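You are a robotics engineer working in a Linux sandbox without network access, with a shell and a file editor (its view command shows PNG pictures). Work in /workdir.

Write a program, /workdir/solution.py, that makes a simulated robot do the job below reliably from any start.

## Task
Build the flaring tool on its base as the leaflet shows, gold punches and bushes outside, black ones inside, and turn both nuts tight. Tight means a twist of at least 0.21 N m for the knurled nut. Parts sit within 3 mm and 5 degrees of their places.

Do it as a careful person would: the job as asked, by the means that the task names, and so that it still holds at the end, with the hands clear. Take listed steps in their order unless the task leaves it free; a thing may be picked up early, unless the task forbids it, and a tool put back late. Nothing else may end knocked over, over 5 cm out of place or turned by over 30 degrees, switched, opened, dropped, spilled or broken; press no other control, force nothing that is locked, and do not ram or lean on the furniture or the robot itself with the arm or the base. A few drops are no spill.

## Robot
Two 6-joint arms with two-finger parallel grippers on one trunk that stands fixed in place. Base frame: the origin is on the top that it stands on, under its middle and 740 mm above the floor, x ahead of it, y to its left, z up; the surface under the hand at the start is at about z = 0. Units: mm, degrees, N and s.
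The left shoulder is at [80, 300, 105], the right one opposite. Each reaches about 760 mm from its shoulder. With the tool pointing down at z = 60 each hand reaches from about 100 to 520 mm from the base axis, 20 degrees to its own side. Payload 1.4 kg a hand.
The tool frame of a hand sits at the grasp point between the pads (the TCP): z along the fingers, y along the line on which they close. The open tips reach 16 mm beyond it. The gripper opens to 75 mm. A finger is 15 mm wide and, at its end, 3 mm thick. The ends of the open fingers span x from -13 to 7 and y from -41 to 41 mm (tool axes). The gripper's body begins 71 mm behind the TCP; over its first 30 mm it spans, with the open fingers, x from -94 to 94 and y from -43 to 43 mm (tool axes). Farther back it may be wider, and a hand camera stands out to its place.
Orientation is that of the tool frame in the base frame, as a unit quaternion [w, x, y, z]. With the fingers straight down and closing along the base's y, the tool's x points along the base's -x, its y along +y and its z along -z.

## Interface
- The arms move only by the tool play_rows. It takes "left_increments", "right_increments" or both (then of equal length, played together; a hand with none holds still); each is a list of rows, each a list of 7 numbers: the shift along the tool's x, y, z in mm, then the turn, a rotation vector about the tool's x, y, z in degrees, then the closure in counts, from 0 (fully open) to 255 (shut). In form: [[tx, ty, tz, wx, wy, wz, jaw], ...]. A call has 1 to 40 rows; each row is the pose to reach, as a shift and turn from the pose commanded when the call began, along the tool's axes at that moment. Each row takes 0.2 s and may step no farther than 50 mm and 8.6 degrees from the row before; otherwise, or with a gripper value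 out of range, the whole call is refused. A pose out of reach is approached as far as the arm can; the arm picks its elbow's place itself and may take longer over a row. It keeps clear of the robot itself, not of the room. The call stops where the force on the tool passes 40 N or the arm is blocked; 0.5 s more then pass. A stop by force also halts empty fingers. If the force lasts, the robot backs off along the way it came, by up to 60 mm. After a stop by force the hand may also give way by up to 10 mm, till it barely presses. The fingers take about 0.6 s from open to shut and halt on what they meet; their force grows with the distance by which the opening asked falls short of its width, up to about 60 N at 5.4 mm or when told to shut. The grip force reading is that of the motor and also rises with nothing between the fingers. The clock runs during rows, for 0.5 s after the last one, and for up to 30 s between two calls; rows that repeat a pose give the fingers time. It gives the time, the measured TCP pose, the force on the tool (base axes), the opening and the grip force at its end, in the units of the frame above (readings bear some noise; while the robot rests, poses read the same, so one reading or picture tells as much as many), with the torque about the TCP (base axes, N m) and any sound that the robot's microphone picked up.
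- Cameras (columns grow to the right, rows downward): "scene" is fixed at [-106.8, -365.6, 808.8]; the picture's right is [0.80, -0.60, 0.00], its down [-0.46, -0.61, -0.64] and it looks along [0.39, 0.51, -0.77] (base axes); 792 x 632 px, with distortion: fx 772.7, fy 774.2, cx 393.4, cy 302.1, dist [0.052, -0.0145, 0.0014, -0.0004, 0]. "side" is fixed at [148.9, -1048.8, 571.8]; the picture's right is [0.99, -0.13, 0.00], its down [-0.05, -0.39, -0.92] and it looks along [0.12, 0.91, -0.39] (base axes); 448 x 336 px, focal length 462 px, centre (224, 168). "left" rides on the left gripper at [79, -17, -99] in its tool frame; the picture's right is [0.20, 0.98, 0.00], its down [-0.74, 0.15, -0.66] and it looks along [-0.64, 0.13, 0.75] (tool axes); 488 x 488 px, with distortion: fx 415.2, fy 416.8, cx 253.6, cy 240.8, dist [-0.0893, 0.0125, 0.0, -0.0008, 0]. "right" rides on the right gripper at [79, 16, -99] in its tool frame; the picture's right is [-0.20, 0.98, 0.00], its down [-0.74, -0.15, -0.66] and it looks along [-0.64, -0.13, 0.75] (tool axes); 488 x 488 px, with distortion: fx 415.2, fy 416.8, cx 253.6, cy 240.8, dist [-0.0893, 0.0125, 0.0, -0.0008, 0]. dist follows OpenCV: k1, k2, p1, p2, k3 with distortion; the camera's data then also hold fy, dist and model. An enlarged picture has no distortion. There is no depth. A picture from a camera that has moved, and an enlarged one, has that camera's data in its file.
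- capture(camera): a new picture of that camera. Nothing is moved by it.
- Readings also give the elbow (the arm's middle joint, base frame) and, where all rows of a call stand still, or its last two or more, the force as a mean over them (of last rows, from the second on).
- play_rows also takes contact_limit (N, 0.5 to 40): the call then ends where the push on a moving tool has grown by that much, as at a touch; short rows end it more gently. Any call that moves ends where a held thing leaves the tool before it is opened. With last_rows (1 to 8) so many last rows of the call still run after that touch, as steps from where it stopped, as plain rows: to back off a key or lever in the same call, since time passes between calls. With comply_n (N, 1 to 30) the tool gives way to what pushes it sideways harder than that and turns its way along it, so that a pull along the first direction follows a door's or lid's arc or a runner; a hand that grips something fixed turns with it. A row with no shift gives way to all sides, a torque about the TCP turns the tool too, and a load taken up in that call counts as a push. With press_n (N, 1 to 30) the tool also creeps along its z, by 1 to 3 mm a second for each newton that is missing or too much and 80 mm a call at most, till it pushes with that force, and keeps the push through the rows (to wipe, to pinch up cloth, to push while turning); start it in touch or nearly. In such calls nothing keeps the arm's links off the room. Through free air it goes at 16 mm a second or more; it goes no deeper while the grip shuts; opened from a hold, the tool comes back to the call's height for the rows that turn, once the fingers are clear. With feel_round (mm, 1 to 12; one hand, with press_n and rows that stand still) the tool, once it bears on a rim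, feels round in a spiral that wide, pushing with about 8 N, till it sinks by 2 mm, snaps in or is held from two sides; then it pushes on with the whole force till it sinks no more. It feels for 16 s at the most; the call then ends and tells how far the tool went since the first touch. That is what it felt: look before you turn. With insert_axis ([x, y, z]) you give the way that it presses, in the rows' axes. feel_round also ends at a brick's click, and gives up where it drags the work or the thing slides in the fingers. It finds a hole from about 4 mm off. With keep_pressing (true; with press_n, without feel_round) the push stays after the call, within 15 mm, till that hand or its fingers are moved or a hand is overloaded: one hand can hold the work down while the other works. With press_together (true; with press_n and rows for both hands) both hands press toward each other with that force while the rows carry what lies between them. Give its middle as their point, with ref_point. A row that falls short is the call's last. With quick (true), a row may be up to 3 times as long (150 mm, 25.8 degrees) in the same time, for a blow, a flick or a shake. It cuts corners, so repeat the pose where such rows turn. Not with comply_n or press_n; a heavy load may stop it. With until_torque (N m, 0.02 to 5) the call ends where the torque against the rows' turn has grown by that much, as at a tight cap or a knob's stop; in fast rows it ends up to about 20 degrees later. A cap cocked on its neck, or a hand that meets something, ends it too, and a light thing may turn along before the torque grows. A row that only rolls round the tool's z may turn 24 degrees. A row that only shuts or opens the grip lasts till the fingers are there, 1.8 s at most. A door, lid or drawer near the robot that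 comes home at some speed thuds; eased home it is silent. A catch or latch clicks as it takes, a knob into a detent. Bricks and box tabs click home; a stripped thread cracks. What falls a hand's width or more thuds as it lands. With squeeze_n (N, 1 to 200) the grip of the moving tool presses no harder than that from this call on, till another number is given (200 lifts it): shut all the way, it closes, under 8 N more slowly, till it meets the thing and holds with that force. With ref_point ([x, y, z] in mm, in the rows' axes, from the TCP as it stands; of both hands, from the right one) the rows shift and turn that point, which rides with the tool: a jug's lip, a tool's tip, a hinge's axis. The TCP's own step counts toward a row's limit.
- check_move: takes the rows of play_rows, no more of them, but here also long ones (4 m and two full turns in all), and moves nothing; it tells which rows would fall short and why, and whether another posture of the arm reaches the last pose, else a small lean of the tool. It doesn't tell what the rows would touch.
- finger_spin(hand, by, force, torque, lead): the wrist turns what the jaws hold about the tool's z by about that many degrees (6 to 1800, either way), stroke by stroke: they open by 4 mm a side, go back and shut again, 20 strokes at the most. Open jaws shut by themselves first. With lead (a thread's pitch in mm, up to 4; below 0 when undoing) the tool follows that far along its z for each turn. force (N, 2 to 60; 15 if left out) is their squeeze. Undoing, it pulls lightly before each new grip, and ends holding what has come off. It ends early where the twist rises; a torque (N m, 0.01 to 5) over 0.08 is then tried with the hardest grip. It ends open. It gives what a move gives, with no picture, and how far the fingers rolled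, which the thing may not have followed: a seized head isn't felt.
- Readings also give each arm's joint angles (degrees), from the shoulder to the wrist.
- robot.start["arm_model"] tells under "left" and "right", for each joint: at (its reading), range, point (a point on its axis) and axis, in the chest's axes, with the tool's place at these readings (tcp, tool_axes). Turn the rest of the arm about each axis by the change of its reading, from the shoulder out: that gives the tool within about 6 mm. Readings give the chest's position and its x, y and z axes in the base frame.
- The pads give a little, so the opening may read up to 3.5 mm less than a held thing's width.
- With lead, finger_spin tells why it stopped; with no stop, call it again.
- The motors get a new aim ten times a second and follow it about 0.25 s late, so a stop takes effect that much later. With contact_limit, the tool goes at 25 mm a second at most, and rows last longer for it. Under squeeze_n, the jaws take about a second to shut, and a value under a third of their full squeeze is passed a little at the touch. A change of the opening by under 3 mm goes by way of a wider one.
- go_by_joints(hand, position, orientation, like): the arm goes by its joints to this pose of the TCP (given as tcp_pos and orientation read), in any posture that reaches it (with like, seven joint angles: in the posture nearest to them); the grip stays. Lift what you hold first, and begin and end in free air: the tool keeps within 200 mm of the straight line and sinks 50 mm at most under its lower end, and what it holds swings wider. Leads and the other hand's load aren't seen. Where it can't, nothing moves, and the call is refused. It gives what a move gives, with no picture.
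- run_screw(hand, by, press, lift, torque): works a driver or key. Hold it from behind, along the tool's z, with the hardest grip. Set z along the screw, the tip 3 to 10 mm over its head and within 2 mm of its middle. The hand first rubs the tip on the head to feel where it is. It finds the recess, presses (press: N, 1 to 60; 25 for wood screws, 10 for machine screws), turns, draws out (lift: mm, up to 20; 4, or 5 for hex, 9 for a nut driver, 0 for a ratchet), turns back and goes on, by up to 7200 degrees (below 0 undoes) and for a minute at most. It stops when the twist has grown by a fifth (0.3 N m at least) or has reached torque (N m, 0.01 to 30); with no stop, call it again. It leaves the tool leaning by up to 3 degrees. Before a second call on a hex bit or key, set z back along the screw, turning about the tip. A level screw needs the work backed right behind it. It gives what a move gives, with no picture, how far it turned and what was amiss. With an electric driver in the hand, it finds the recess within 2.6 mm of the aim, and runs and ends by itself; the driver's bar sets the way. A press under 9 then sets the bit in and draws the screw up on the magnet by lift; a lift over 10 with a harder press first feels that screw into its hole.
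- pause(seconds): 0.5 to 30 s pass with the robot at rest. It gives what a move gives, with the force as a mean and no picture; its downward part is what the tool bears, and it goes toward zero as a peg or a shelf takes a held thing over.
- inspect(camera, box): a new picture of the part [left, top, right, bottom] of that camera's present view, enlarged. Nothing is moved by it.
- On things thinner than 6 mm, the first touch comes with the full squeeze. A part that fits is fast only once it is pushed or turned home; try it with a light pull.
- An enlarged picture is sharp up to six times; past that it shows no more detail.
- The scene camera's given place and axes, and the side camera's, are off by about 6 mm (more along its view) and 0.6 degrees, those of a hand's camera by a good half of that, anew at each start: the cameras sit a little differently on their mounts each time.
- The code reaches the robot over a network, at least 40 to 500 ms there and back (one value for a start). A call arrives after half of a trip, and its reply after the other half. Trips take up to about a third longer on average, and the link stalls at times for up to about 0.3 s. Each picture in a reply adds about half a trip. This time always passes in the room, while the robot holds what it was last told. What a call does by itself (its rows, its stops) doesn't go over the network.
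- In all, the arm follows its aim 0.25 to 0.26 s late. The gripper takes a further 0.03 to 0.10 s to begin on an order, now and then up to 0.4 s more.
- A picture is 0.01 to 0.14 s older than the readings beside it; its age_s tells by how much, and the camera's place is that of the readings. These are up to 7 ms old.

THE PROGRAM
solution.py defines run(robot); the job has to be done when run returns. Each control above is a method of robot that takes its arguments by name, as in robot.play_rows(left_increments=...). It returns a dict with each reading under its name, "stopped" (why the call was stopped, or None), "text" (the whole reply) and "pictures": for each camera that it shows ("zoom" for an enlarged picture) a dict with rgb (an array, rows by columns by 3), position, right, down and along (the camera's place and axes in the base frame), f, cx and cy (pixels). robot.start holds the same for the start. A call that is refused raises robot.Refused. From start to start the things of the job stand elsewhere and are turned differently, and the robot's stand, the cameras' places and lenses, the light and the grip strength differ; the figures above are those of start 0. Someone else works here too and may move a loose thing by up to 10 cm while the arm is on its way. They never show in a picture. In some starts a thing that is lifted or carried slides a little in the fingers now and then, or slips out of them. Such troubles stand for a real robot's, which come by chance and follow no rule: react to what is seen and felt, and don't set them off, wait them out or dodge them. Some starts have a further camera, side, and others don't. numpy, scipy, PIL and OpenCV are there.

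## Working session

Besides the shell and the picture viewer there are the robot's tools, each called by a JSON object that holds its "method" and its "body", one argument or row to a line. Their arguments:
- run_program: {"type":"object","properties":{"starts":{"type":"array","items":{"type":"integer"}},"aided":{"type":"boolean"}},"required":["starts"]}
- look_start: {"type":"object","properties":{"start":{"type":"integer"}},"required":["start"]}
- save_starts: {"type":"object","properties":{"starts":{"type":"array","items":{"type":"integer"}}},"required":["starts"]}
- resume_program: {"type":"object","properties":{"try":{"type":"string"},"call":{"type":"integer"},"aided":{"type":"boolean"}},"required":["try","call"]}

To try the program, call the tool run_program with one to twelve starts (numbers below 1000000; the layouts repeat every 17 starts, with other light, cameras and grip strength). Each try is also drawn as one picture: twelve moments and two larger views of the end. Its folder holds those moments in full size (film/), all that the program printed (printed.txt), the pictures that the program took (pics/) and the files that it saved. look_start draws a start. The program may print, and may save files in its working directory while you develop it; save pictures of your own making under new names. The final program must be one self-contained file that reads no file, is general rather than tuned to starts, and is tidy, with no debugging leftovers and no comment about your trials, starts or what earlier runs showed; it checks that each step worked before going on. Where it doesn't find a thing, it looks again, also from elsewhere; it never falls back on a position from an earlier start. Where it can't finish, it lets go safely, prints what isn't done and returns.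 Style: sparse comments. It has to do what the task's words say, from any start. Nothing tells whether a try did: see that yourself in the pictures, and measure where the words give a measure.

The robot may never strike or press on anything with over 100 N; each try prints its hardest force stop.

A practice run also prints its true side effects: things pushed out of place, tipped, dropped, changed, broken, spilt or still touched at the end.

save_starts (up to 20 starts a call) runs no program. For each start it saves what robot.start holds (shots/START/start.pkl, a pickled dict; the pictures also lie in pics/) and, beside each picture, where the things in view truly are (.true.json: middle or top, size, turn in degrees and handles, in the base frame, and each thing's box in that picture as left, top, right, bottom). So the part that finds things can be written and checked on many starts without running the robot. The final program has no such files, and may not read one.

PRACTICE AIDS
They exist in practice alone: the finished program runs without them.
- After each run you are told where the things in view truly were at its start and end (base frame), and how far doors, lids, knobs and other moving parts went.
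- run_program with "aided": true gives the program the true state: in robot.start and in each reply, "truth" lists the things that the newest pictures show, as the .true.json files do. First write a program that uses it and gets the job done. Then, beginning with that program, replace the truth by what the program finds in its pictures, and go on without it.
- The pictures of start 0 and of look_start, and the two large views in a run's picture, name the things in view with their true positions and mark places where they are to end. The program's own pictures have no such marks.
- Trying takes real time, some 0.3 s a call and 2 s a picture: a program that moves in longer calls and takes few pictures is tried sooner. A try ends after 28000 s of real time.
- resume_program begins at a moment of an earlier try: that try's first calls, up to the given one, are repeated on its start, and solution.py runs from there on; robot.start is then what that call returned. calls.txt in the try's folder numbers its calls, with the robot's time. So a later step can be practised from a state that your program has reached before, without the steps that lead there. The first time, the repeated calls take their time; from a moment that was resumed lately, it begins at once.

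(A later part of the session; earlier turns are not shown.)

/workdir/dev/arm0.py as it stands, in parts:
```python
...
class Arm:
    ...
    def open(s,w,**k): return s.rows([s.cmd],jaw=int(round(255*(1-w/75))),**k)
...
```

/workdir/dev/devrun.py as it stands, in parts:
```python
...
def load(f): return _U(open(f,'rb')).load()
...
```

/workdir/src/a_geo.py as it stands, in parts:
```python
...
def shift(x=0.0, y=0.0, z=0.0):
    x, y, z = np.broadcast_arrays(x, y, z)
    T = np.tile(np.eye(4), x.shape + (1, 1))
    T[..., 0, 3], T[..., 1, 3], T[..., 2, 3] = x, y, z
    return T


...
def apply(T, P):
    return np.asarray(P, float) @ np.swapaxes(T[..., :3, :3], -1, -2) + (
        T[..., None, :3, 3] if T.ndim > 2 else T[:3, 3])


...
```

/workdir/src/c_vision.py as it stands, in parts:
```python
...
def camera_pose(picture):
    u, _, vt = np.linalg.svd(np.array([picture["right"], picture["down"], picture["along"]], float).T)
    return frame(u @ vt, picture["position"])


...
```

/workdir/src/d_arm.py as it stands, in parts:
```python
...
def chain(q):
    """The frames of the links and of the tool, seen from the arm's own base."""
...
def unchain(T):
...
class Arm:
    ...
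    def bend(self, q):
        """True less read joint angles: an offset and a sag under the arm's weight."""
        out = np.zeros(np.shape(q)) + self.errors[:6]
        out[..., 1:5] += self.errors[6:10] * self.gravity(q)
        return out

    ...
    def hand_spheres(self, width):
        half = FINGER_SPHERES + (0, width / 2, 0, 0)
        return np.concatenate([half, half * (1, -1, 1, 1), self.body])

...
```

View /workdir/viz/m.png

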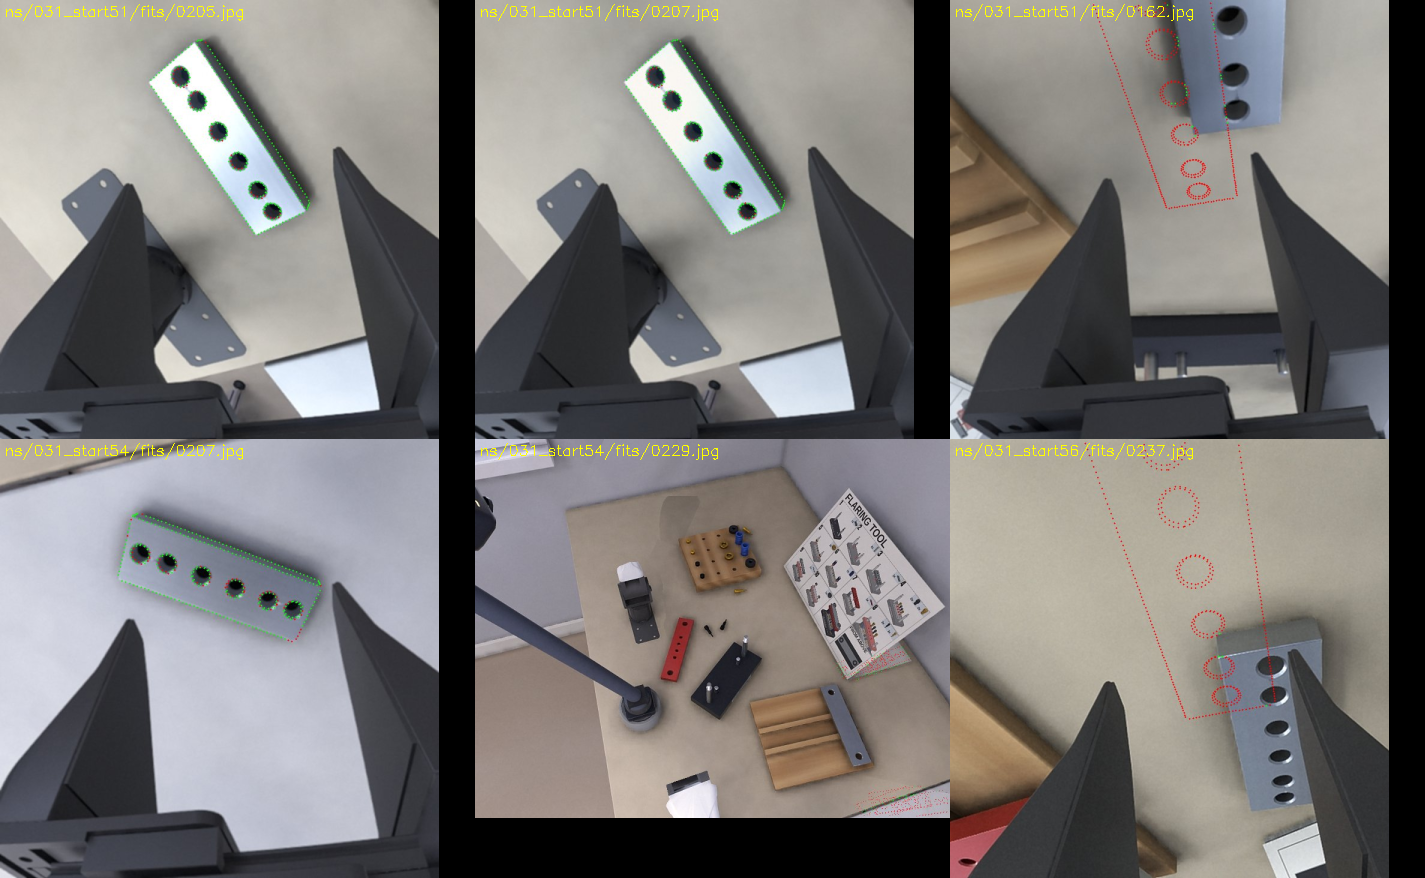

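```bash
cd /workdir; grep -n -A62 "== gold punch left \[484.2" runs/031_start55/log.txt | cut -c1-150;  grep -n -A48 "== black punch left \[466.9" runs/031_start57/log.txt | cut -c1-150
```

```text
548:1086  785 == gold punch left [484.2  37.7   4.9] seat 9 [ -0.   0.  11.   0. -50.   0.]
549-1094  796    fit#545 gold punch    sup 0.83 sc 0.41 n 208 [ 0.5 -1.7 -0.1 -0.3  0.  -2.6] [0.1 0.6 0.4]
550-1094  796   colour gold punch [np.float64(0.8), np.float64(0.01)]
551-1097  798    fit#547 gold punch    sup 0.84 sc 0.44 n 261 [-0.4 -0.5  0.2 -0.1  0.   0. ] [0.1 0.6 0.3]
552-1102  805   at [ 0.6  0.8 -1.6 -0.3  0.  -0.1]
553-1105  807   grip 10.2
554-1109  809    fit#556 gold punch    sup 0.77 sc 0.45 n 164 [-1.2 -0.1  1.   0.1  1.   0.1] [0.4 0.1 0.5]
555-1109  809   place 8.930562939868235 6.0 [ -44.2   27.2   99.2   41.8   48.3 -106.6]
556-1118  816    fit#558 gold punch    sup 0.86 sc 0.53 n 172 [-0.3  0.   0.5  0.1  0.2  0.1] [0.3 0.1 0.4]
557-1119  816    fit#559 base          sup 0.81 sc 0.47 n 629 [-0.  -1.  -0.4 -0.3 -0.1 -0. ] [0.1 0.1 0.3]
558-1122  819    fit#562 base          sup 0.81 sc 0.47 n 611 [-0.4 -1.1 -0.1 -0.3 -0.1 -0.1] [0.1 0.1 0.3]
559-1126  822   at gate 30 0.4 [-0.3  0.3] [-0.4  0.  -0.1  0.1  0.4  0. ]
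560-1127  823   push 0 21 22.4 [-0.5  0.4] [-0.3, 1.3, 2.0]
561-1129  824    fit#568 base          sup 0.82 sc 0.47 n 580 [-0.8 -0.9 -0.  -0.3 -0.  -0.1] [0.1 0.1 0.2]
562-1132  828   at gate 18 1.0 [0.1 0.4] [-0.4  0.2 -0.2  0.3  0.3 -0. ]
563-1138  829   push 0 9 15.7 [-0.5 -0.9] [2.1, 5.1, 6.2]
564-1152  832   push 1.3 9 16.0 [-0.4 -0.7] [5.4, 2.4, 5.7]
565-1167  835   push 2.6 9 16.1 [-0.6 -0.9] [6.7, 3.4, 6.0]
566-1172  837   place 7.499781517536356 3.0 [ -44.2   27.2   98.9   42.2   48.2 -106.5]
567-1175  838    fit#577 gold punch    sup 0.87 sc 0.55 n 171 [-0.2  0.   0.2  0.  -0.3  0. ] [0.3 0.1 0.4]
568-1177  838    fit#578 base          sup 0.86 sc 0.46 n 652 [-0.5 -1.5  0.1 -0.  -0.2 -0.1] [0.1 0.1 0.3]
569-1181  841    fit#581 base          sup 0.84 sc 0.46 n 616 [-0.6 -1.5  0.4  0.  -0.2 -0.1] [0.1 0.1 0.3]
570-1184  844   at gate 30 1.0 [-0.7 -0.4] [-0.3  0.2  0.  -0.1  0.2 -0.1]
571-1185  846   push 0 21 21.5 [-0.2 -0.4] [0.2, 0.2, 1.8]
572-1187  847    fit#587 base          sup 0.87 sc 0.49 n 579 [-0.2 -1.2 -0.1  0.1 -0.1  0.1] [0.1 0.1 0.2]
573-1190  850   at gate 18 -0.9 [0.4 1. ] [-0.3  0.   0.1 -0.1  0.3 -0.1]
574-1196  851   push 0 9 15.4 [-0.7 -0.2] [-3.5, 6.3, 4.6]
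575-1211  854   push 1.3 9 15.7 [-0.9 -0.4] [3.5, 3.1, 6.3]
576-1228  857   push 2.6 9 15.9 [-1.  -0.3] [6.8, 1.9, 5.6]
577-1235  859   place 7.522176232858663 3.0 [ -44.2   27.3   99.    42.1   48.4 -106.5]
578-1238  861    fit#596 gold punch    sup 0.87 sc 0.56 n 171 [-0.1  0.1  0.1 -0.1 -0.2 -0.1] [0.3 0.1 0.4]
579-1239  861    fit#597 base          sup 0.79 sc 0.44 n 665 [ 0.8 -1.   0.3  0.  -0.2  0.1] [0.1 0.1 0.3]
580-1242  864    fit#600 base          sup 0.78 sc 0.43 n 718 [-0.2 -1.4  0.5  0.1 -0.2 -0.1] [0.1 0.1 0.3]
581-1246  867   at gate 30 2.0 [-0. -0.] [-0.3  0.1  0.1 -0.2  0.3  0.1]
582-1247  868   push 0 21 21.4 [-0.   0.5] [0.2, 0.5, 2.0]
583-1249  869    fit#606 base          sup 0.80 sc 0.45 n 648 [ 0.1 -1.2  0.2  0.2 -0.1 -0. ] [0.1 0.1 0.2]
584-1253  872   at gate 18 1.0 [-0.8  0. ] [-0.3 -0.   0.2 -0.2  0.3 -0.1]
585-1257  874   push 0 9 11.8 [-0.9 -0.4] [-0.5, -0.1, 1.7]
586-1263  875   push 0 1.5 3.8 [-0.9 -0.5] [0.5, 0.2, 1.7]
587-1269  879    fit#615 base          sup 0.84 sc 0.45 n 607 [ 1.1 -0.9  0.4 -0.  -0.2  0.2] [0.1 0.1 0.3]
588-1269  879    fit#615 gold punch    sup 0.54 sc 0.34 n 59 [-0.  -0.   0.8  0.   0.   0. ] [0.3 0.2 2.1]
589-1273  884    fit#617 base          sup 0.84 sc 0.44 n 778 [ 0.9 -2.2 -0.   0.1 -0.1  0. ] [0.3 0.2 0.3]
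590-1273  884    fit#617 gold punch    sup 0.92 sc 0.47 n 49 [ 0.   0.   0.5 -0.   0.  -0. ] [0.3 0.3 0.4]
591-1273  884 checkpoint 617
592-1275  884 == black punch left [363.1 350.4   4.9] seat 4 [ 0.  0. 11.  0. 75. -0.]
593-1282  890    fit#619 black punch   sup 0.58 sc 0.32 n 245 [ 0.1  1.4 -0.3 -0.  -0.  -0.6] [0.2 0.1 0.6]
594-1282  890   colour black punch [np.float64(0.0), np.float64(0.93)]
595-1284  892    fit#621 black punch   sup 0.64 sc 0.34 n 342 [ 0.2  0.6 -0.7 -0.  -0.   0. ] [0.2 0.1 0.4]
596-1288  897   at [-0.2  0.5  0.4 -0.1 -0.1 -0.2]
597-1290  899   grip 10.6
598-1294  901    fit#628 black punch   sup 0.68 sc 0.40 n 300 [-0.5  0.3  0.5 -0.1 -0.9  0.5] [0.2 0.1 0.3]
599-1294  901    fit#628 black punch   sup 0.70 sc 0.43 n 294 [-0.8  0.4  1.  -0.2 -1.7  0.6] [0.3 0.1 0.4]
600-1295  901   place 16.707486477066603 3.0 [-60.9   0.7 145.2 -39.   17.    3.8]
601-1303  907    fit#630 black punch   sup 0.76 sc 0.43 n 296 [-0.1 -0.1  0.2 -0.1 -0.2  0.2] [0.2 0.1 0.3]
602-1305  907    fit#631 base          sup 0.68 sc 0.41 n 440 [ 0.1 -1.6  0.5 -0.1 -0.   0.1] [0.2 0.7 0.1]
603-1308  910    fit#634 base          sup 0.67 sc 0.45 n 614 [ 0.3 -3.5  0.7 -0.1  0.   0.4] [0.3 0.5 0.1]
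604-1312  913   at gate 30 1.3 [ 0.9 -0.5] [-0.3  0.1 -0.1 -0.6  0.1 -0.5]
605-1315  914   push 0 21 22.7 [ 1.  -0.1] [0.2, 0.2, 1.8]
606-1317  915    fit#640 base          sup 0.72 sc 0.40 n 1027 [ 1.  -1.8  1.  -0.3  0.1  0.6] [0.1 0.3 0.1]
607-1321  918   at gate 18 1.0 [0.1 0.4] [-0.2 -0.   0.1 -0.5  0.2 -0.2]
608-1325  920   push 0 9 9.4 [-0.5  0.6] [-1.1, 0.9, 2.2]
609-1331  921   push 0 1.5 2.3 [-0.2  0.5] [-1.7, 1.6, 3.7]
610-1342  925    fit#649 base          sup 0.67 sc 0.40 n 539 [ 1.1 -1.   1.1 -0.2 -0.1  0.1] [0.2 0.6 0.1]
440: 839  662 == black punch left [466.9 180.7   5. ] seat 8 [ -0.   0.  11.  -0. -45.   0.]
441- 846  671    fit#467 black punch   sup 0.83 sc 0.46 n 276 [ 0.7  2.4 -0.1  0.5 -0.9  0.1] [0.4 0.3 0.3]
442- 846  671   colour black punch [np.float64(0.0), np.float64(0.96)]
443- 847  673    fit#469 black punch   sup 0.79 sc 0.46 n 253 [-0.  -0.3  0.3  0.1 -0.1 -0.2] [0.4 0.3 0.2]
444- 850  677   at [-0.5 -0.2 -0.9 -0.  -0.2 -0.1]
445- 852  679   grip 10.4
446- 855  681    fit#476 black punch   sup 0.87 sc 0.55 n 168 [-0.4 -0.1  0.2  0.   0.4  0. ] [0.3 0.2 0.4]
447- 855  681   place 7.23559431193856 6.0 [-80.5   6.5 123.1  51.5 -44.1  88.7]
448- 865  689    fit#478 black punch   sup 0.89 sc 0.54 n 168 [ 0.  -0.  -0.1  0.   0.   0. ] [0.3 0.2 0.4]
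449- 866  689    fit#479 base          sup 0.84 sc 0.48 n 456 [ 0.5 -0.4 -0.9 -0.3  0.   0. ] [0.2 0.2 0.5]
450- 868  691    fit#482 base          sup 0.84 sc 0.47 n 447 [ 0.2 -0.8 -1.2 -0.3 -0.   0.1] [0.2 0.2 0.5]
451- 871  693   at gate 30 0.6 [-0.7  0.7] [-0.1 -0.1  0.4 -0.6 -0.6  0.1]
452- 872  695   push 0 21 21.4 [ 0.7 -0. ] [0.7, -0.8, 0.8]
453- 874  696    fit#488 base          sup 0.81 sc 0.43 n 510 [ 0.8  0.3  0.1 -0.2  0.   0.2] [0.2 0.2 0.4]
454- 877  698   at gate 18 1.4 [0.1 0.2] [-0.1  0.3 -0.1  0.2 -0.4 -0.3]
455- 880  699   push 0 9 15.0 [0.8 0.1] [-5.3, -1.1, 8.3]
456- 891  702   push 1.3 9 14.9 [0.9 0.8] [-6.5, 2.7, 5.3]
457- 903  705   push 2.6 9 14.8 [1.  0.9] [-8.2, -2.9, 8.7]
458- 907  707   place 7.269173507481798 6.0 [-80.5   6.4 123.1  51.4 -44.1  88.7]
459- 910  709    fit#497 black punch   sup 0.87 sc 0.52 n 169 [-0.1 -0.  -0.1 -0.  -0.4 -0. ] [0.3 0.2 0.4]
460- 911  709    fit#498 base          sup 0.85 sc 0.44 n 550 [ 0.4 -0.3 -0.4 -0.3  0.2  0.1] [0.2 0.2 0.4]
461- 913  711    fit#501 base          sup 0.84 sc 0.45 n 525 [ 0.2 -0.2 -1.1 -0.3  0.2 -0. ] [0.2 0.2 0.4]
462- 916  713   at gate 30 0.4 [0.2 0.5] [-0.2  0.1 -0.2  0.4  0.3 -0.3]
463- 917  715   push 0 21 22.2 [-1.1 -0.1] [0.5, 0.4, 1.3]
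464- 919  716    fit#507 base          sup 0.77 sc 0.41 n 519 [ 0.2 -0.7 -0.3 -0.1  0.1 -0. ] [0.2 0.2 0.4]
465- 922  718   at gate 18 1.7 [-0.1 -0.5] [ 0.   0.1  0.1 -0.1 -0.   0.1]
466- 926  720   push 0 9 14.8 [0.3 1.3] [-4.5, 3.0, 6.7]
467- 937  722   push 1.3 9 14.7 [0.9 2. ] [-9.6, -4.3, 8.7]
468- 949  725   push 2.6 9 14.7 [0.8 1.6] [-5.2, 4.0, 5.7]
469- 953  727   place 7.291638049443249 6.0 [-80.7   6.6 123.2  51.3 -44.6  88.5]
470- 955  729    fit#516 black punch   sup 0.87 sc 0.52 n 171 [-0.1  0.  -0.1 -0.  -0.5 -0. ] [0.3 0.2 0.4]
471- 956  729    fit#517 base          sup 0.85 sc 0.43 n 551 [ 0.6  0.  -0.4 -0.3  0.2  0.1] [0.2 0.2 0.4]
472- 959  731    fit#520 base          sup 0.82 sc 0.45 n 553 [ 0.1 -0.8 -0.8 -0.2  0.2 -0.1] [0.2 0.2 0.4]
473- 962  733   at gate 30 0.6 [-0.2  0.5] [-0.   0.4 -0.3  0.2  0.  -0.1]
474- 963  735   push 0 21 22.1 [0.2 0.3] [0.2, -0.3, 0.6]
475- 965  735    fit#526 base          sup 0.79 sc 0.41 n 548 [ 1.2  0.5 -0.4 -0.1  0.2  0.2] [0.2 0.2 0.4]
476- 968  738   at gate 18 1.6 [-0.4 -0.4] [-0.1  0.1 -0.  -0.  -0.  -0.3]
477- 970  739   push 0 9 9.1 [-0.2  0.1] [0.8, 0.1, 1.1]
478- 973  740   push 0 4.5 4.6 [-0.4 -0. ] [0.7, 0.3, 2.2]
479- 980  744    fit#535 base          sup 0.81 sc 0.43 n 565 [ 0.7  0.1 -0.3 -0.2  0.1  0.1] [0.2 0.2 0.4]
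480- 980  744    fit#535 black punch   sup 0.73 sc 0.41 n 55 [ 0.1  0.1 -1.1 -0.1  0.  -0. ] [0.3 0.2 2.1]
481- 984  748    fit#537 base          sup 0.85 sc 0.45 n 1091 [ 1.7 -0.2  0.4 -0.6 -0.2  0.2] [0.1 0.2 0.2]
482- 984  748    fit#537 black punch   sup 0.96 sc 0.50 n 49 [-0.  -0.   0.1  0.  -0.   0. ] [0.2 0.3 0.5]
483- 984  748 checkpoint 537
484- 984  748 == black punch right [170.5  97.7   4.9] seat 5 [ -0.  -0.  11.  -0. -55.   0.]
485- 992  759    fit#540 black punch   sup 0.76 sc 0.43 n 286 [-2.4  2.2 -0.1  0.8 -0.1 -0. ] [0.1 0.5 0.4]
486- 992  759   colour black punch [np.float64(0.0), np.float64(0.97)]
487- 994  761    fit#542 black punch   sup 0.83 sc 0.49 n 279 [ 0.3  0.2 -0.1  0.1 -0.   0.1] [0.1 0.5 0.3]
488- 997  765   at [-0.4 -0.1 -1.  -0.  -0.   0.1]
```

```bash
cd /workdir; for s in 51 52 53 54 55 56 57 58; do awk -v s=$s '/== /{n=$4" "$5} /push/{ if(n !~ /punch (left|right)/ && n !~ /^(gold|black) punch/ && $4!="0") print s,n,prev," || ",$0; prev=$0}' runs/031_start$s/log.txt; done | cut -c1-220; grep -n -A24 "== black punch left \[212.1" runs/031_start56/log.txt | cut -c1-150; grep -n -A16 "== gold punch left \[ 114.1" runs/031_start58/log.txt | cut -c1-150; grep -n -B12 -A12 "force on the tool passed" runs/031_start52/log.txt | cut -c1-260
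```

```text
56 dowel left  338  306   push 0 7 14.9 [-0.4  0.1] [-2.2, 4.2, 2.7]  ||   339  307   push 1.3 7 14.4 [-0.7  1.2] [-0.8, 4.0, 1.3]
56 dowel left  339  307   push 1.3 7 14.4 [-0.7  1.2] [-0.8, 4.0, 1.3]  ||   343  310   push 2.6 7 4.4 [-1.1  0.9] [-0.3, 1.1, -0.3]
56 dowel left  344  311   push 0 -1.5 2.4 [-1.1  1.1] [-1.6, 0.3, -2.0]  ||   346  312   push 1.3 -1.5 2.0 [-1.2  1.2] [-2.2, 4.0, 0.0]
56 nut left 1696 1277   push 0 -1.5 5.6 [-0.2 -0.3] [-0.8, -1.8, 12.0]  ||  1709 1279   push 1.3 -1.5 5.5 [-0.2 -0.5] [-0.3, -0.8, 13.7]
56 nut left 1709 1279   push 1.3 -1.5 5.5 [-0.2 -0.5] [-0.3, -0.8, 13.7]  ||  1722 1282   push 2.6 -1.5 5.4 [ 0.1 -0.6] [-2.0, 3.6, 10.3]
57 spring left  704  559   push 0 -1.5 23.1 [-0.5  0.6] [-2.6, 2.9, 0.6]  ||   709  560   push 1.3 -1.5 23.0 [0.2 1. ] [-2.2, 3.7, 0.2]
57 spring left  709  560   push 1.3 -1.5 23.0 [0.2 1. ] [-2.2, 3.7, 0.2]  ||   714  561   push 2.6 -1.5 23.0 [-0.4  0.7] [-2.1, 4.7, -0.4]
659:1365 1054 == black punch left [212.1 196.    4.9] seat 17 [ -0.  -0.  13.  -0. -65.  -0.]
660-1371 1061    fit#766 black punch   sup 0.69 sc 0.38 n 285 [ 0.8  0.5 -0.2 -0.7 -0.9 -1.5] [0.4 0.1 0.4]
661-1371 1061   colour black punch [np.float64(0.0), np.float64(0.9)]
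662-1373 1063    fit#768 black punch   sup 0.86 sc 0.49 n 245 [ 0.7  0.5 -0.6 -0.1 -0.1  0.4] [0.5 0.1 0.4]
663-1377 1069   at [ 0.1  1.  -0.6 -0.2  0.3  0.3]
664-1379 1071   grip 10.5
665-1382 1073    fit#777 black punch   sup 0.56 sc 0.31 n 187 [-0.4  0.4 -0.6 -0.1 -3.1 -0.2] [0.4 0.1 0.5]
666-1382 1073    fit#777 black punch   sup 0.85 sc 0.53 n 181 [ -1.7   0.1  -1.8   0.2 -12.2   0.6] [0.4 0.1 0.6]
667-1382 1073 SETBACK the black punch cannot be fitted as it is held
668-1386 1076    fit#780 black punch   sup 0.88 sc 0.53 n 182 [-0.   0.  -0.   0.  -0.1  0. ] [0.3 0.1 0.5]
669-1392 1080    fit#782 black punch   sup 0.88 sc 0.51 n 180 [ 0.1  0.  -0.5 -0.  -0.9 -0.1] [0.3 0.1 0.4]
670-1400 1088    fit#788 black punch   sup 0.84 sc 0.48 n 201 [ 1.5 -0.5 -0.2 -0.5  0.  -0.5] [0.1 0.4 0.6]
671-1454 1124    fit#823 base          sup 0.78 sc 0.43 n 549 [ 2.4  2.5 -0.1  0.   0.  -0.1] [0.4 0.6 0.9]
672-1454 1124    fit#823 board         sup 0.92 sc 0.46 n 337 [-0.2 -0.4  0.3  0.  -0.   0. ] [0.6 0.9 0.9]
673-1454 1124 checkpoint 823
674-1455 1124 == black punch left [356.4  69.1   4.7] seat 5 [ -0.  -0.  11.   0. -60.   0.]
675-1460 1130    fit#825 black punch   sup 0.93 sc 0.54 n 293 [ 0.4 -0.  -0.3 -0.4  0.   0.1] [0.1 0.4 0.4]
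676-1460 1130   colour black punch [np.float64(0.0), np.float64(0.78)]
677-1462 1131    fit#827 black punch   sup 0.93 sc 0.57 n 289 [-0.4  0.6  0.2  0.1 -0.  -0. ] [0.1 0.4 0.3]
678-1466 1137   at [-0.1 -1.  -0.4  0.1 -0.2 -0.2]
679-1468 1139   grip 10.5
680-1472 1141    fit#836 black punch   sup 0.87 sc 0.57 n 197 [-0.2 -0.   0.3  0.3  0.7  0.5] [0.3 0.1 0.4]
681-1472 1141   place 10.156731194554734 10.0 [-33.7  13.8 125.9  49.6  59.2 -80. ]
682-1481 1149    fit#838 black punch   sup 0.89 sc 0.53 n 197 [ 0.1 -0.  -0.1 -0.   0.  -0. ] [0.3 0.1 0.4]
683-1482 1149    fit#839 base          sup 0.83 sc 0.44 n 535 [-1.6  2.8 -0.5  0.1  0.3  0.1] [0.1 0.1 0.2]
611:1323 1033 == gold punch left [ 114.1 -115.9    4.8] seat 11 [  0.   0.  11.  -0. -55.  -0.]
612-1328 1040    fit#752 gold punch    sup 0.71 sc 0.32 n 293 [1.3 0.4 1.  0.1 0.2 0.7] [0.5 0.1 0.5]
613-1328 1040   colour gold punch [np.float64(0.9), np.float64(0.0)]
614-1330 1041    fit#754 gold punch    sup 0.79 sc 0.38 n 287 [-1.1  0.3  1.1 -0.1 -0.2 -0.2] [0.5 0.1 0.3]
615-1334 1047   at [-1.9  0.6 -0.1 -0.2 -0.5 -0.2]
616-1336 1049   grip 10.5
617-1340 1051    fit#763 gold punch    sup 0.84 sc 0.45 n 216 [ 0.4  0.   0.  -0.  -1.7 -0. ] [0.3 0.1 0.4]
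618-1340 1051 SETBACK the gold punch cannot be fitted as it is held
619-1346 1056    fit#766 gold punch    sup 0.94 sc 0.50 n 219 [ 0.   0.  -0.1 -0.1 -0.1 -0.1] [0.3 0.1 0.4]
620-1352 1060    fit#768 gold punch    sup 0.86 sc 0.46 n 219 [ 0.1 -0.   0.1  0.   0.2  0. ] [0.3 0.1 0.4]
621-1361 1068    fit#774 gold punch    sup 0.75 sc 0.34 n 203 [ 0.7  0.6 -0.1 -0.2 -0.1  0.5] [0.4 0.5 0.5]
622-1397 1088    fit#800 base          sup 0.94 sc 0.57 n 418 [-0.9 -0.1  0.1  0.   0.   0.1] [0.3 0.2 1. ]
623-1397 1088    fit#800 board         sup 0.92 sc 0.49 n 363 [-0.2 -0.6  0.4  0.  -0.   0.1] [0.5 0.6 0.9]
624-1397 1088 checkpoint 801
625-1399 1088 == gold punch left [395.9 144.1   4.8] seat 6 [  0.   0.  11.   0. -55.  -0.]
626-1402 1092    fit#803 gold punch    sup 0.76 sc 0.35 n 285 [-0.2 -0.1  0.  -0.4 -0.2 -0.2] [0.3 0.4 0.4]
627-1402 1092   colour gold punch [np.float64(0.91), np.float64(0.01)]
508-1255 1062    fit#648 base          sup 0.75 sc 0.41 n 310 [ 0.4 -2.2  0.5  0.1 -0.  -0.4] [0.3 0.5 0.1]
509-1259 1066   at gate 18 1.3 [-0.5 -0.5] [ 0.1  0.1 -0.1 -0.2  0.3 -0.1]
510-1264 1068   push 0 9 10.0 [-0.8 -0.1] [0.1, 0.8, 2.2]
511-1269 1069   push 0 4.5 4.6 [-0.5 -0.1] [-1.5, 2.5, 0.6]
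512-1275 1073    fit#657 base          sup 0.77 sc 0.47 n 361 [-1.4 -4.   0.4 -0.4  0.1 -0.5] [0.5 0.7 0.1]
513-1276 1073    fit#657 black punch   sup 0.69 sc 0.39 n 65 [ 0.1 -0.   0.1  0.   0.1 -0. ] [0.3 0.3 0.1]
514-1276 1073 checkpoint 657
515-1276 1073 == black punch left [132.6  68.6   5. ] seat 4 [ -0.  -0.  11.   0. -60.   0.]
516-1281 1078    fit#659 black punch   sup 0.76 sc 0.41 n 217 [-1.  -2.3 -0.7 -0.5  0.   0.3] [0.1 0.5 0.5]
517-1281 1078   colour black punch [np.float64(0.0), np.float64(0.92)]
518-1283 1080    fit#661 black punch   sup 0.89 sc 0.50 n 289 [ 0.  -0.7 -0.6 -0.2  0.  -0.2] [0.1 0.4 0.3]
519-1288 1088   at [ 2.5 -0.6 -1.1  0.2  0.5 -0.3]
520:1289 1089    STOP play_rows 667 stopped in row 1 (left hand): the force on the tool passed its limit at 40 N (the readings are from after the stop); the commanded pose is now the measured one
521-1291 1090   grip 10.4
522-1294 1092    fit#670 black punch   sup 0.89 sc 0.55 n 171 [ 0.1  0.2 -0.2  0.  -0.1  0. ] [0.3 0.1 0.4]
523-1294 1092   place 10.306304760786823 10.0 [-39.3  33.   97.9  60.8  59.9 -76.8]
524-1304 1099    fit#672 black punch   sup 0.82 sc 0.54 n 169 [ 0.  -0.   0.   0.   0.2  0.1] [0.3 0.1 0.4]
525-1306 1099    fit#673 base          sup 0.84 sc 0.51 n 536 [ 0.  -1.1  0.1 -0.1  0.1  0. ] [0.1 0.1 0.2]
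526-1309 1102    fit#675 base          sup 0.84 sc 0.50 n 557 [-0.3 -1.3 -0.1 -0.1  0.2 -0. ] [0.1 0.1 0.2]
527-1313 1105   at gate 30 0.9 [-0.3  0.3] [ 0.1 -0.3  0.1  0.   0.8  0. ]
528-1315 1107   push 0 21 19.8 [-0.4  0.2] [5.1, -1.7, -0.9]
529-1317 1108    fit#681 base          sup 0.87 sc 0.50 n 597 [ 0.1 -0.7  0.5 -0.2  0.2 -0. ] [0.1 0.1 0.2]
530-1321 1111   at gate 18 2.3 [-0.6  0. ] [ 0.1 -0.1 -0.2  0.1  0.7  0.4]
531-1324 1113   push 0 9 12.0 [ 0.4 -0. ] [-3.1, 1.2, 0.9]
532-1327 1114   push 0 8.5 11.2 [-0.4 -0.6] [1.4, -0.9, 1.2]
```

```bash
cd /workdir; grep -n -B14 -A3 "no free path for the left" runs/031_start51/log.txt | cut -c1-160 | grep -v -E "fit#|slab|pin " ; grep -n -B6 "no free path for the right" runs/031_start5[268]/log.txt | cut -c14-160 | grep -v -E "fit#|slab|pin |grip|  at "
```

```text
331- 656  584   missing [] [785, 795, 520]
332- 656  584 checkpoint 340
335- 663  592 == die plate left [ 191.7 -242.1    7.4] seat 3 [ 0.  0. 13. -0. 30.  0.]
338- 675  607   at [-0.5  0.4 -0.6  0.2  0.  -0. ]
339- 678  610   grip 39.6
341- 681  612   place 10.865329208284336 0.0 [-63.1 -11.1 135.6  37.1 -23.1 -49. ]
342: 683  612 SETBACK no free path for the left arm
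345- 699  626    STOP play_rows 362 stopped in row 5 (left hand): the force on the tool changed by as much as was asked; the commanded pose now lies on the row'
348- 752  668 checkpoint 395
351- 758  676 == die plate left [159.3 -72.1   6.7] seat 4 [ 0.  -0.  10.5  0.  10.  -0. ]
354- 771  692   at [ 0.1  0.6 -0.  -0.1  0.2  0.1]
355- 775  695   grip 39.6
357- 778  697   place 6.004628949064218 8.0 [-51.8   1.4 122.9  49.   -5.8 -41.5]
358: 780  697 SETBACK no free path for the left arm
361- 796  709    STOP play_rows 417 stopped in row 5 (left hand): the force on the tool changed by as much as was asked; the commanded pose now lies on the row'
364- 850  752 checkpoint 452
367- 857  760 == die plate left [155.6 -74.3   6.8] seat 3 [ 0. -0. 13. -0. 15.  0.]
370- 867  777   at [-0.  -0.2  0.6  0.1 -0.2  0.1]
371- 869  780   grip 39.6
373- 872  782   place 2.1077987896377826 0.0 [-54.2  -2.3 126.2  45.8  -9.7 -43.1]
374: 874  782 SETBACK no free path for the left arm
377- 892  797    STOP play_rows 475 stopped in row 5 (left hand): the force on the tool changed by as much as was asked; the commanded pose now lies on the row'
380- 941  837 checkpoint 508
383- 947  845 == die plate left [176.2 -74.7   6. ] seat 2 [-0.  0. 13.  0. 15. -0.]
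386- 959  860   at [ 0.2  0.3  0.2 -0.1 -0.1  0.1]
387- 962  863   grip 39.6
389- 966  865   place 2.126766464485536 0.0 [-54.6  -2.3 126.2  46.1 -10.1 -43.8]
390: 967  865 SETBACK no free path for the left arm
393- 985  879    STOP play_rows 531 stopped in row 5 (left hand): the force on the tool changed by as much as was asked; the commanded pose now lies on the row'
t52/log.txt-275- 449  454   place 6.166335238040808 8.0 [ 55.3   6.7 116.1  54.6   8.8  71.4]
t52/log.txt:276: 450  454 SETBACK no free path for the right arm

t52/log.txt-290- 523  519   place 6.149584404015392 8.0 [ 55.1   6.6 116.2  54.5   8.5  71.3]
t52/log.txt:291: 524  519 SETBACK no free path for the right arm

t56/log.txt-330- 374  345   place 6.091999401174982 8.0 [ 69.6  16.9 103.8  56.1  -9.9 -71.7]
t56/log.txt:331: 375  345 SETBACK no free path for the right arm

t58/log.txt-336- 419  401   place 4.049091302558377 4.0 [62.7 27.7 87.7 57.5  7.  45.1]
t58/log.txt:337: 420  401 SETBACK no free path for the right arm

t58/log.txt-352- 496  464   place 4.016818835669985 4.0 [62.6 27.3 88.3 56.8  6.8 45.2]
t58/log.txt:353: 497  464 SETBACK no free path for the right arm

t58/log.txt-368- 567  524   place 2.04573637313607 0.0 [62.6 28.9 86.3 61.4  3.  45.2]
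t58/log.txt:369: 568  524 SETBACK no free path for the right arm
```

```bash
cd /workdir; grep -n -B12 -A8 "push 0 -1.5 23.1" runs/031_start57/log.txt | cut -c1-260; grep -n -B8 -A14 "push 0 -1.5 5.6" runs/031_start56/log.txt | cut -c1-200; grep -h "TEXT" runs/031*/log.txt | sed 's/^.*TEXT [0-9]* //' | cut -c1-110 | sed 's/[0-9.]\+/N/g' | sort | uniq -c | sort -rn | head -20
```

```text
375- 643  538    fit#365 spring        sup 0.36 sc 0.17 n 699 [  4.8   0.1   2.3   0.1 -22.9  -0. ] [0.2 0.1 0.4]
376- 643  538   place 2.793805025393115 0.0 [-61.6   7.8 110.9  41.6   1.4   2.6]
377- 652  543    fit#367 spring        sup 0.30 sc 0.14 n 624 [-1.7  0.4 -1.1  0.2 -1.  -0.1] [0.2 0.1 0.4]
378- 653  543    fit#367 spring        sup 0.34 sc 0.16 n 699 [  4.9   0.2   1.5  -0.2 -23.4   0. ] [0.2 0.1 0.4]
379- 657  543    fit#368 base          sup 0.81 sc 0.45 n 215 [ 0.9 -1.4  0.1  0.1  0.1  0.3] [0.5 0.6 0.9]
380- 660  546    fit#371 base          sup 0.79 sc 0.48 n 212 [ 0.9 -0.5 -0.1  0.1  0.2  0.4] [0.5 0.6 0.8]
381- 666  548   at gate 85 1.2 [ 0.1 -0.4] [-0.1 -0.1 -0.   0.1  0.1 -0.1]
382- 670  550   push 0 76 76.4 [-0.4 -0.5] [2.4, -3.8, 1.5]
383- 675  551    fit#378 base          sup 0.82 sc 0.47 n 402 [ 0.6 -1.   0.8  0.1  0.1  0. ] [0.4 0.3 0.6]
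384- 684  554   at gate 67 0.6 [ 0.1 -0.2] [-0.  -0.  -0.1  0.5  0.2  0.2]
385- 689  555   push 0 58 61.3 [ 0.3 -0. ] [-1.1, 1.2, 3.2]
386- 704  559    STOP play_rows 383 stopped in row 17 (left hand): the force on the tool changed by as much as was asked; the commanded pose now lies on the row's line, as far along as the tool got
387: 704  559   push 0 -1.5 23.1 [-0.5  0.6] [-2.6, 2.9, 0.6]
388- 709  560    STOP play_rows 384 stopped in row 1 (left hand): the force on the tool changed by as much as was asked; the commanded pose now lies on the row's line, as far along as the tool got
389- 709  560   push 1.3 -1.5 23.0 [0.2 1. ] [-2.2, 3.7, 0.2]
390- 714  561    STOP play_rows 385 stopped in row 1 (left hand): the force on the tool changed by as much as was asked; the commanded pose now lies on the row's line, as far along as the tool got
391- 714  561   push 2.6 -1.5 23.0 [-0.4  0.7] [-2.1, 4.7, -0.4]
392- 722  566    fit#389 base          sup 0.97 sc 0.53 n 118 [ 1.3 -0.3  0.  -0.1 -0.1  0.1] [0.7 0.7 0.9]
393- 722  566    fit#389 spring        sup 1.00 sc 0.59 n 14 [ 0.1  0.  -1.  -0.   0.  -0. ] [0.3 0.3 1.2]
394- 724  568    fit#391 base          sup 0.84 sc 0.48 n 856 [ 1.8 -0.8  0.4 -0.1  0.   0.2] [0.2 0.1 0.2]
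395- 724  568    fit#391 spring        sup 0.64 sc 0.31 n 159 [-0.   0.  -2.5 -0.1  0.1 -0. ] [0.3 0.2 0.4]
738-1670 1262   at [-0.4 -0.1  0.2  0.2 -0.2 -0. ]
739-1673 1264   grip 30.9
740-1676 1265    fit#935 nut           sup 0.86 sc 0.49 n 493 [ 0.6  0.1 -0.9 -0.2  0.3  0.1] [0.1 0.  0.2]
741-1676 1265   place 2.7891218611023434 0.0 [-60.9  17.7  82.7  59.5  -2.   -7.2]
742-1683 1270    fit#937 nut           sup 0.84 sc 0.48 n 491 [ 0.1 -0.  -0.1  0.   0.  -0. ] [0.1 0.1 0.2]
743-1685 1270    fit#938 base          sup 0.87 sc 0.51 n 216 [ 0.5  0.3 -0.1 -0.   0.1 -0.2] [0.4 0.4 0.4]
744-1688 1273    fit#941 base          sup 0.87 sc 0.51 n 198 [ 0.2  0.2 -0.1  0.   0.1 -0.3] [0.4 0.4 0.4]
745-1691 1275   at gate 6 1.5 [ 0.2 -0. ] [ 0.   0.1 -0.4 -0.1 -0.3  0.3]
746:1696 1277   push 0 -1.5 5.6 [-0.2 -0.3] [-0.8, -1.8, 12.0]
747-1709 1279   push 1.3 -1.5 5.5 [-0.2 -0.5] [-0.3, -0.8, 13.7]
748-1722 1282   push 2.6 -1.5 5.4 [ 0.1 -0.6] [-2.0, 3.6, 10.3]
749-1726 1284   place 2.783977805945698 0.0 [-60.9  17.7  82.7  59.5  -2.   -7.2]
750-1729 1285    fit#950 nut           sup 0.83 sc 0.47 n 493 [ 0.1 -0.  -0.1  0.   0.1 -0. ] [0.1 0.1 0.2]
751-1730 1285    fit#951 base          sup 0.91 sc 0.51 n 218 [-0.2  0.1 -0.6 -0.   0.2 -0.2] [0.4 0.4 0.4]
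752-1733 1287    fit#954 base          sup 0.90 sc 0.50 n 202 [-0.4  0.  -0.5  0.   0.2 -0.3] [0.4 0.4 0.4]
753-1737 1290   at gate 6 1.2 [-0.4 -0.1] [ 0.1  0.  -0.3 -0.1 -0.  -0.1]
754-1742 1291   push 0 -1.5 1.0 [-0.8  1.8] [-1.8, 2.9, 4.6]
755-1745 1292   push 0 -1.5 1.0 [-0.7  1.9] [-0.5, 1.4, 4.7]
756-1750 1296    fit#963 base          sup 0.92 sc 0.49 n 140 [-1.8 -0.8 -0.7  0.1  0.1 -0.2] [0.4 0.6 0.6]
757-1750 1296    fit#963 nut           sup 0.82 sc 0.51 n 156 [ 0.1  0.2  0.5 -0.1 -0.   0. ] [0.2 0.2 0.3]
758-1750 1296 checkpoint 963
759-1754 1300    fit#965 nut           sup 0.72 sc 0.42 n 456 [-1.8  3.4 -0.7 -0.1  0.   0. ] [0.1 0.1 0.2]
760-1764 1304   grip 30.1
     10 left hand out of reach, approached as far as the arm can: row N (row N: the arm would meet the robot's body; s
      1 left joints allow a turn about the tool's z of: [N, -N] | stopped in row N (left hand): the held thing
```

```bash
cd /workdir; cat > dev/t_self.py <<'E'
from benches import *
from m_main import *
b=load('/workdir/runs/031_start58/state/984.pkl'); a=b.arms[0]
import re
print(a.errors.round(2))
for read in ([-38.7,-2.1,138.1,70.2,89.7-89.7,-35.4],):
    pass
calls=open('/workdir/runs/031_start58/calls.txt').read().split('\n')
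for l in calls[988:1000]: print(l[:200])
import json,glob
for n in (987,989,1000):
    f=glob.glob('/workdir/runs/031_start58/pics/%03d*_*.json'%n)
    print(f)
    if f:
        p=json.load(open(f[0])); read=unchain(shift(*-a.axis) @ camera_pose(p) @ inv(a.given_mount)); print(read)
        for q in (read,read+a.bend(read)):
            L=chain(q); 
            for w in (24,12):
                S=a.hand_spheres(w); own=apply(inv(L[1])@L[5],S[:,:3]); o=own.copy(); own[...,2]-=own[...,2].clip(-60,UPPER_ARM); d=norm(own,axis=1)-S[:,3]; k=d.argmin()
                P=apply(L[5],S[:,:3]); r=np.hypot(P[:,0],P[:,1])-S[:,3]; j=np.where(P[:,2]<10,r,999).argmin()
                print('  ',w,round(d[k],1),S[k],o[k],'| base',round(r[j],1),S[j],P[j])
E
cd dev; python3 t_self.py; cd ..; grep -rh "robot's body\|other arm\|meet" runs/0[12]*/log.txt 2>/dev/null | cut -c1-300 | head -20
```

```text
[-1.8  0.   0.2 -2.9  0.8  1.2  0.   0.   0.6  0.5  1.3  1.   4.8 -0.1  0.2 -0.2 -0.  -0.7 -1.8  1.5 -0.2]
989 1333.9 s inspect
990 1335.8 s play_rows
991 1336.8 s play_rows
992 1337.8 s play_rows
993 1338.7 s play_rows
994 1339.7 s play_rows
995 1340.7 s play_rows
996 1341.6 s play_rows
997 1342.8 s play_rows
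998 1344.0 s play_rows
999 1344.7 s play_rows
1000 1344.8 s inspect
[]
['/workdir/runs/031_start58/pics/989_right.json']
[ -60.7   64.7   33.2  154.6  -10.5 -155.7]
   24 46.4 [-53.6  29.7 -34.    2.9] [ 35.    1.4 298.5] | base 394.9 [  87.  -18. -107.   21.] [ 180.8 -374.6  -24.3]
   12 49.2 [-53.6  23.7 -34.    2.9] [ 37.5   6.8 299.1] | base 394.9 [  87.  -18. -107.   21.] [ 180.8 -374.6  -24.3]
   24 50.9 [-93.   38.  -51.    3.7] [ 10.1   6.4 317. ] | base 281.2 [ 5.5 14.9 15.6  0.4] [ 127.  -251.3    8. ]
   12 53.0 [-93.   32.  -51.    3.7] [ 12.8  11.8 317.7] | base 282.1 [ 1.9  8.9 15.6  0.4] [ 133.5 -248.9    9. ]
['/workdir/runs/031_start58/pics/1000_right.json']
[ -60.5   69.6   20.   163.1  -10.6 -155.8]
   24 27.1 [-27.2  19.2  -8.    1.6] [ 22.5   5.2 280.7] | base 397.0 [  87.  -18. -107.   21.] [ 182.8 -376.    -9. ]
   12 30.9 [-27.2  13.2  -8.    1.6] [ 25.   10.6 281.6] | base 397.0 [  87.  -18. -107.   21.] [ 182.8 -376.    -9. ]
   24 36.3 [-34.6  22.2 -16.    2. ] [ 29.    2.  288.6] | base 407.1 [  87.  -18. -107.   21.] [ 172.2 -391.9  -16.6]
   12 39.2 [-43.   20.  -25.    2.4] [ 22.3   6.  298.4] | base 407.1 [  87.  -18. -107.   21.] [ 172.2 -391.9  -16.6]
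left hand out of reach, approached as far as the arm can: row 6 (row 6: the arm would meet the other arm; short by 5.0 mm and 0.0 degrees)
 104    0 left hand would fall short: row 1, 2 (row 1: the arm would meet the other arm; short by 10.0 mm and 0.0 degrees; no clear posture reaches the last pose from here; it does with the tool turned by [-10.0, -11.0, 3.0] degrees about the base axes)
  75  139    TEXT 53 left hand out of reach, approached as far as the arm can: row 14 (row 14: the arm would meet the robot's body; short by 12.0 mm and 7.0 degrees) | left joints allow a turn about the tool's z of: [60.0, 0.0] [87.8, -53.9, 0.0, 139.6, 61.8, 113.1, -24.2] [-43.6, -35.1, 0.0, 130.1,
 174  284    TEXT 133 right hand out of reach, approached as far as the arm can: row 3 (row 3: the arm would meet the robot's body; short by 7.0 mm and 6.0 degrees) | right joints allow a turn about the tool's z of: [120.0, -110.0] [-49.4, -35.2, 0.0, 131.3, 69.3, 92.2, -1.2] [-41.6, -36.8, 0.0, 132
 174  286    TEXT 134 right hand out of reach, approached as far as the arm can: row 1 (row 1: the arm would meet the robot's body; short by 21.0 mm and 4.0 degrees) | right joints allow a turn about the tool's z of: [120.0, -110.0] [-49.4, -35.2, 0.0, 131.3, 69.3, 92.2, -1.2] [-41.6, -36.8, 0.0, 13
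  51    0 ["left hand out of reach, approached as far as the arm can: row 13 (row 13: the arm would meet the robot's body; short by 6.0 mm and 1.0 degrees)"] None 48.8 [  0.2 -21.9 132.7  69.7  -0.    0.2] [125.9   0.6 -25.5]
```

```bash
cd /workdir; cat > dev/t_self.py <<'E'
from benches import *
from m_main import *
b=load('/workdir/runs/031_start58/state/984.pkl'); a=b.arms[0]
def six(j): return np.array([j[0],j[1],j[3],j[4],j[5]-90,j[6]])
print(unchain(chain(a.read)[-1]), a.reply['left_joint angles'])
for j,side in (([-38.7,-2.1,0,138.1,70.2,89.7,-35.4],0),([87.8, -53.9, 0.0, 139.6, 61.8, 113.1, -24.2],0),([-49.4, -35.2, 0.0, 131.3, 69.3, 92.2, -1.2],1),([0.2,-21.9,0,132.7,69.7,90,0.2],0)):
    a=b.arms[side]
    for sg in (1,-1):
      read=six(j); read[4]*=sg
      for q in (read,read+a.bend(read))[:2 if j[0]==-38.7 else 1]:
        L=chain(q); 
        for w in (75,12):
            S=a.hand_spheres(w); own=apply(inv(L[1])@L[5],S[:,:3]); o=own.copy(); own[...,2]-=own[...,2].clip(-60,UPPER_ARM); d=norm(own,axis=1)-S[:,3]; k=d.argmin()
            P=apply(L[5],S[:,:3]); r=np.hypot(P[:,0],P[:,1])-S[:,3]; i=np.where(P[:,2]<10,r,999).argmin()
            print(q,w,round(d[k],1),S[k],o[k],'| base',round(r[i],1),S[i],P[i])
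E
cd dev; python3 t_self.py
```

```text
[ 43.6 -35.3 115.3  78.   -1.   -1.8] [-43.5, -35.3, 0.0, 115.3, 78.1, 91.1, 1.9]
[-38.7  -2.1 138.1  70.2  -0.3 -35.4] 75 33.6 [ 5.5 40.4 15.6  0.4] [ 30.9   5.2 -73.2] | base 53.6 [ 5.5 40.4 15.6  0.4] [ 45.2 -29.5 -72. ]
[-38.7  -2.1 138.1  70.2  -0.3 -35.4] 12 54.6 [ 5.5 10.8  6.   0.9] [ 50.5 -19.  -72.9] | base 72.5 [ 5.5  8.9 15.6  0.4] [ 41.8 -59.8 -80.2]
[-40.5  -2.  138.3  67.    0.5 -34.2] 75 45.9 [ 5.5 42.3  6.   0.9] [ 44.3   5.7 -74. ] | base 63.9 [ 5.5 40.4 15.6  0.4] [ 51.4 -38.6 -81.6]
[-40.5  -2.  138.3  67.    0.5 -34.2] 12 66.0 [ 5.5 11.8  0.   1.2] [ 62.4 -19.4 -75.7] | base 83.0 [ 5.5  8.9 15.6  0.4] [ 46.9 -69.  -88.4]
[-38.7  -2.1 138.1  70.2   0.3 -35.4] 75 33.4 [ 5.5 41.1 12.   0.6] [ 32.3   3.9 -69.8] | base 53.4 [ 5.5 40.4 15.6  0.4] [ 44. -31. -72.]
[-38.7  -2.1 138.1  70.2   0.3 -35.4] 12 55.3 [ 5.5 10.8  6.   0.9] [ 50.6 -20.8 -72.8] | base 73.2 [ 5.5  8.9 15.6  0.4] [ 40.7 -61.3 -80. ]
[-40.5  -2.  138.3  67.    1.1 -34.2] 75 45.7 [ 5.5 42.3  6.   0.9] [ 44.3   3.9 -74. ] | base 63.8 [ 5.5 40.4 15.6  0.4] [ 50.2 -40.  -81.7]
[-40.5  -2.  138.3  67.    1.1 -34.2] 12 66.6 [ 5.5 11.8  0.   1.2] [ 62.5 -21.1 -75.5] | base 83.6 [ 5.5  8.9 15.6  0.4] [ 45.7 -70.5 -88.2]
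[ 87.8 -53.9 139.6  61.8  23.1 -24.2] 75 64.3 [  5.5  63.5 -51.    3.7] [ 67.2 -10.6 -38.9] | base 121.5 [ 5.5 44.8 -8.   1.6] [ 47.6 113.5   7.8]
[ 87.8 -53.9 139.6  61.8  23.1 -24.2] 12 85.2 [ -3.  34. -73.  14.] [ 96.4 -23.5 -18.7] | base 155.6 [ 5.5  8.9 15.6  0.4] [ 87.6 129.1   8.2]
[ 87.8 -53.9 139.6  61.8 -23.1 -24.2] 75 38.7 [  87.  -18. -107.   21.] [ 43.2 -41.2  12.2] | base 141.4 [ 5.5 38.2  6.   0.9] [-76.4 120.   10. ]
[ 87.8 -53.9 139.6  61.8 -23.1 -24.2] 12 38.7 [  87.  -18. -107.   21.] [ 43.2 -41.2  12.2] | base 143.1 [ 5.5 10.8  6.   0.9] [-52.9 133.9   7.7]
[-49.4 -35.2 131.3  69.3   2.2  -1.2] 75 34.2 [  87.   18. -107.   21.] [53.6 13.  68.5] | base 132.5 [ 5.5 38.4  0.   1.2] [108.2 -78.6   3. ]
[-49.4 -35.2 131.3  69.3   2.2  -1.2] 12 34.2 [  87.   18. -107.   21.] [53.6 13.  68.5] | base 129.2 [5.5 6.9 0.  1.2] [ 84.5 -99.3   4.4]
[-49.4 -35.2 131.3  69.3  -2.2  -1.2] 75 35.8 [  87.   18. -107.   21.] [54.1 17.5 69.6] | base 134.5 [  5.5 -38.4   0.    1.2] [  60.6 -121.5    3.4]
[-49.4 -35.2 131.3  69.3  -2.2  -1.2] 12 35.8 [  87.   18. -107.   21.] [54.1 17.5 69.6] | base 129.5 [ 5.5 -6.9  0.   1.2] [  83.8 -100.3    4.4]
[  0.2 -21.9 132.7  69.7   0.    0.2] 75 30.9 [  87.  -18. -107.   21.] [ 48.8 -17.5  68.9] | base 124.0 [  5.5 -39.8 -34.    2.9] [120.6 -39.2   8.4]
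[  0.2 -21.9 132.7  69.7   0.    0.2] 12 30.9 [  87.  -18. -107.   21.] [ 48.8 -17.5  68.9] | base 118.0 [  5.5  -8.3 -34.    2.9] [120.6  -7.7   8.4]
[  0.2 -21.9 132.7  69.7  -0.    0.2] 75 30.9 [  87.  -18. -107.   21.] [ 48.8 -17.5  68.9] | base 124.0 [  5.5 -39.8 -34.    2.9] [120.6 -39.2   8.4]
[  0.2 -21.9 132.7  69.7  -0.    0.2] 12 30.9 [  87.  -18. -107.   21.] [ 48.8 -17.5  68.9] | base 118.0 [  5.5  -8.3 -34.    2.9] [120.6  -7.7   8.4]
```

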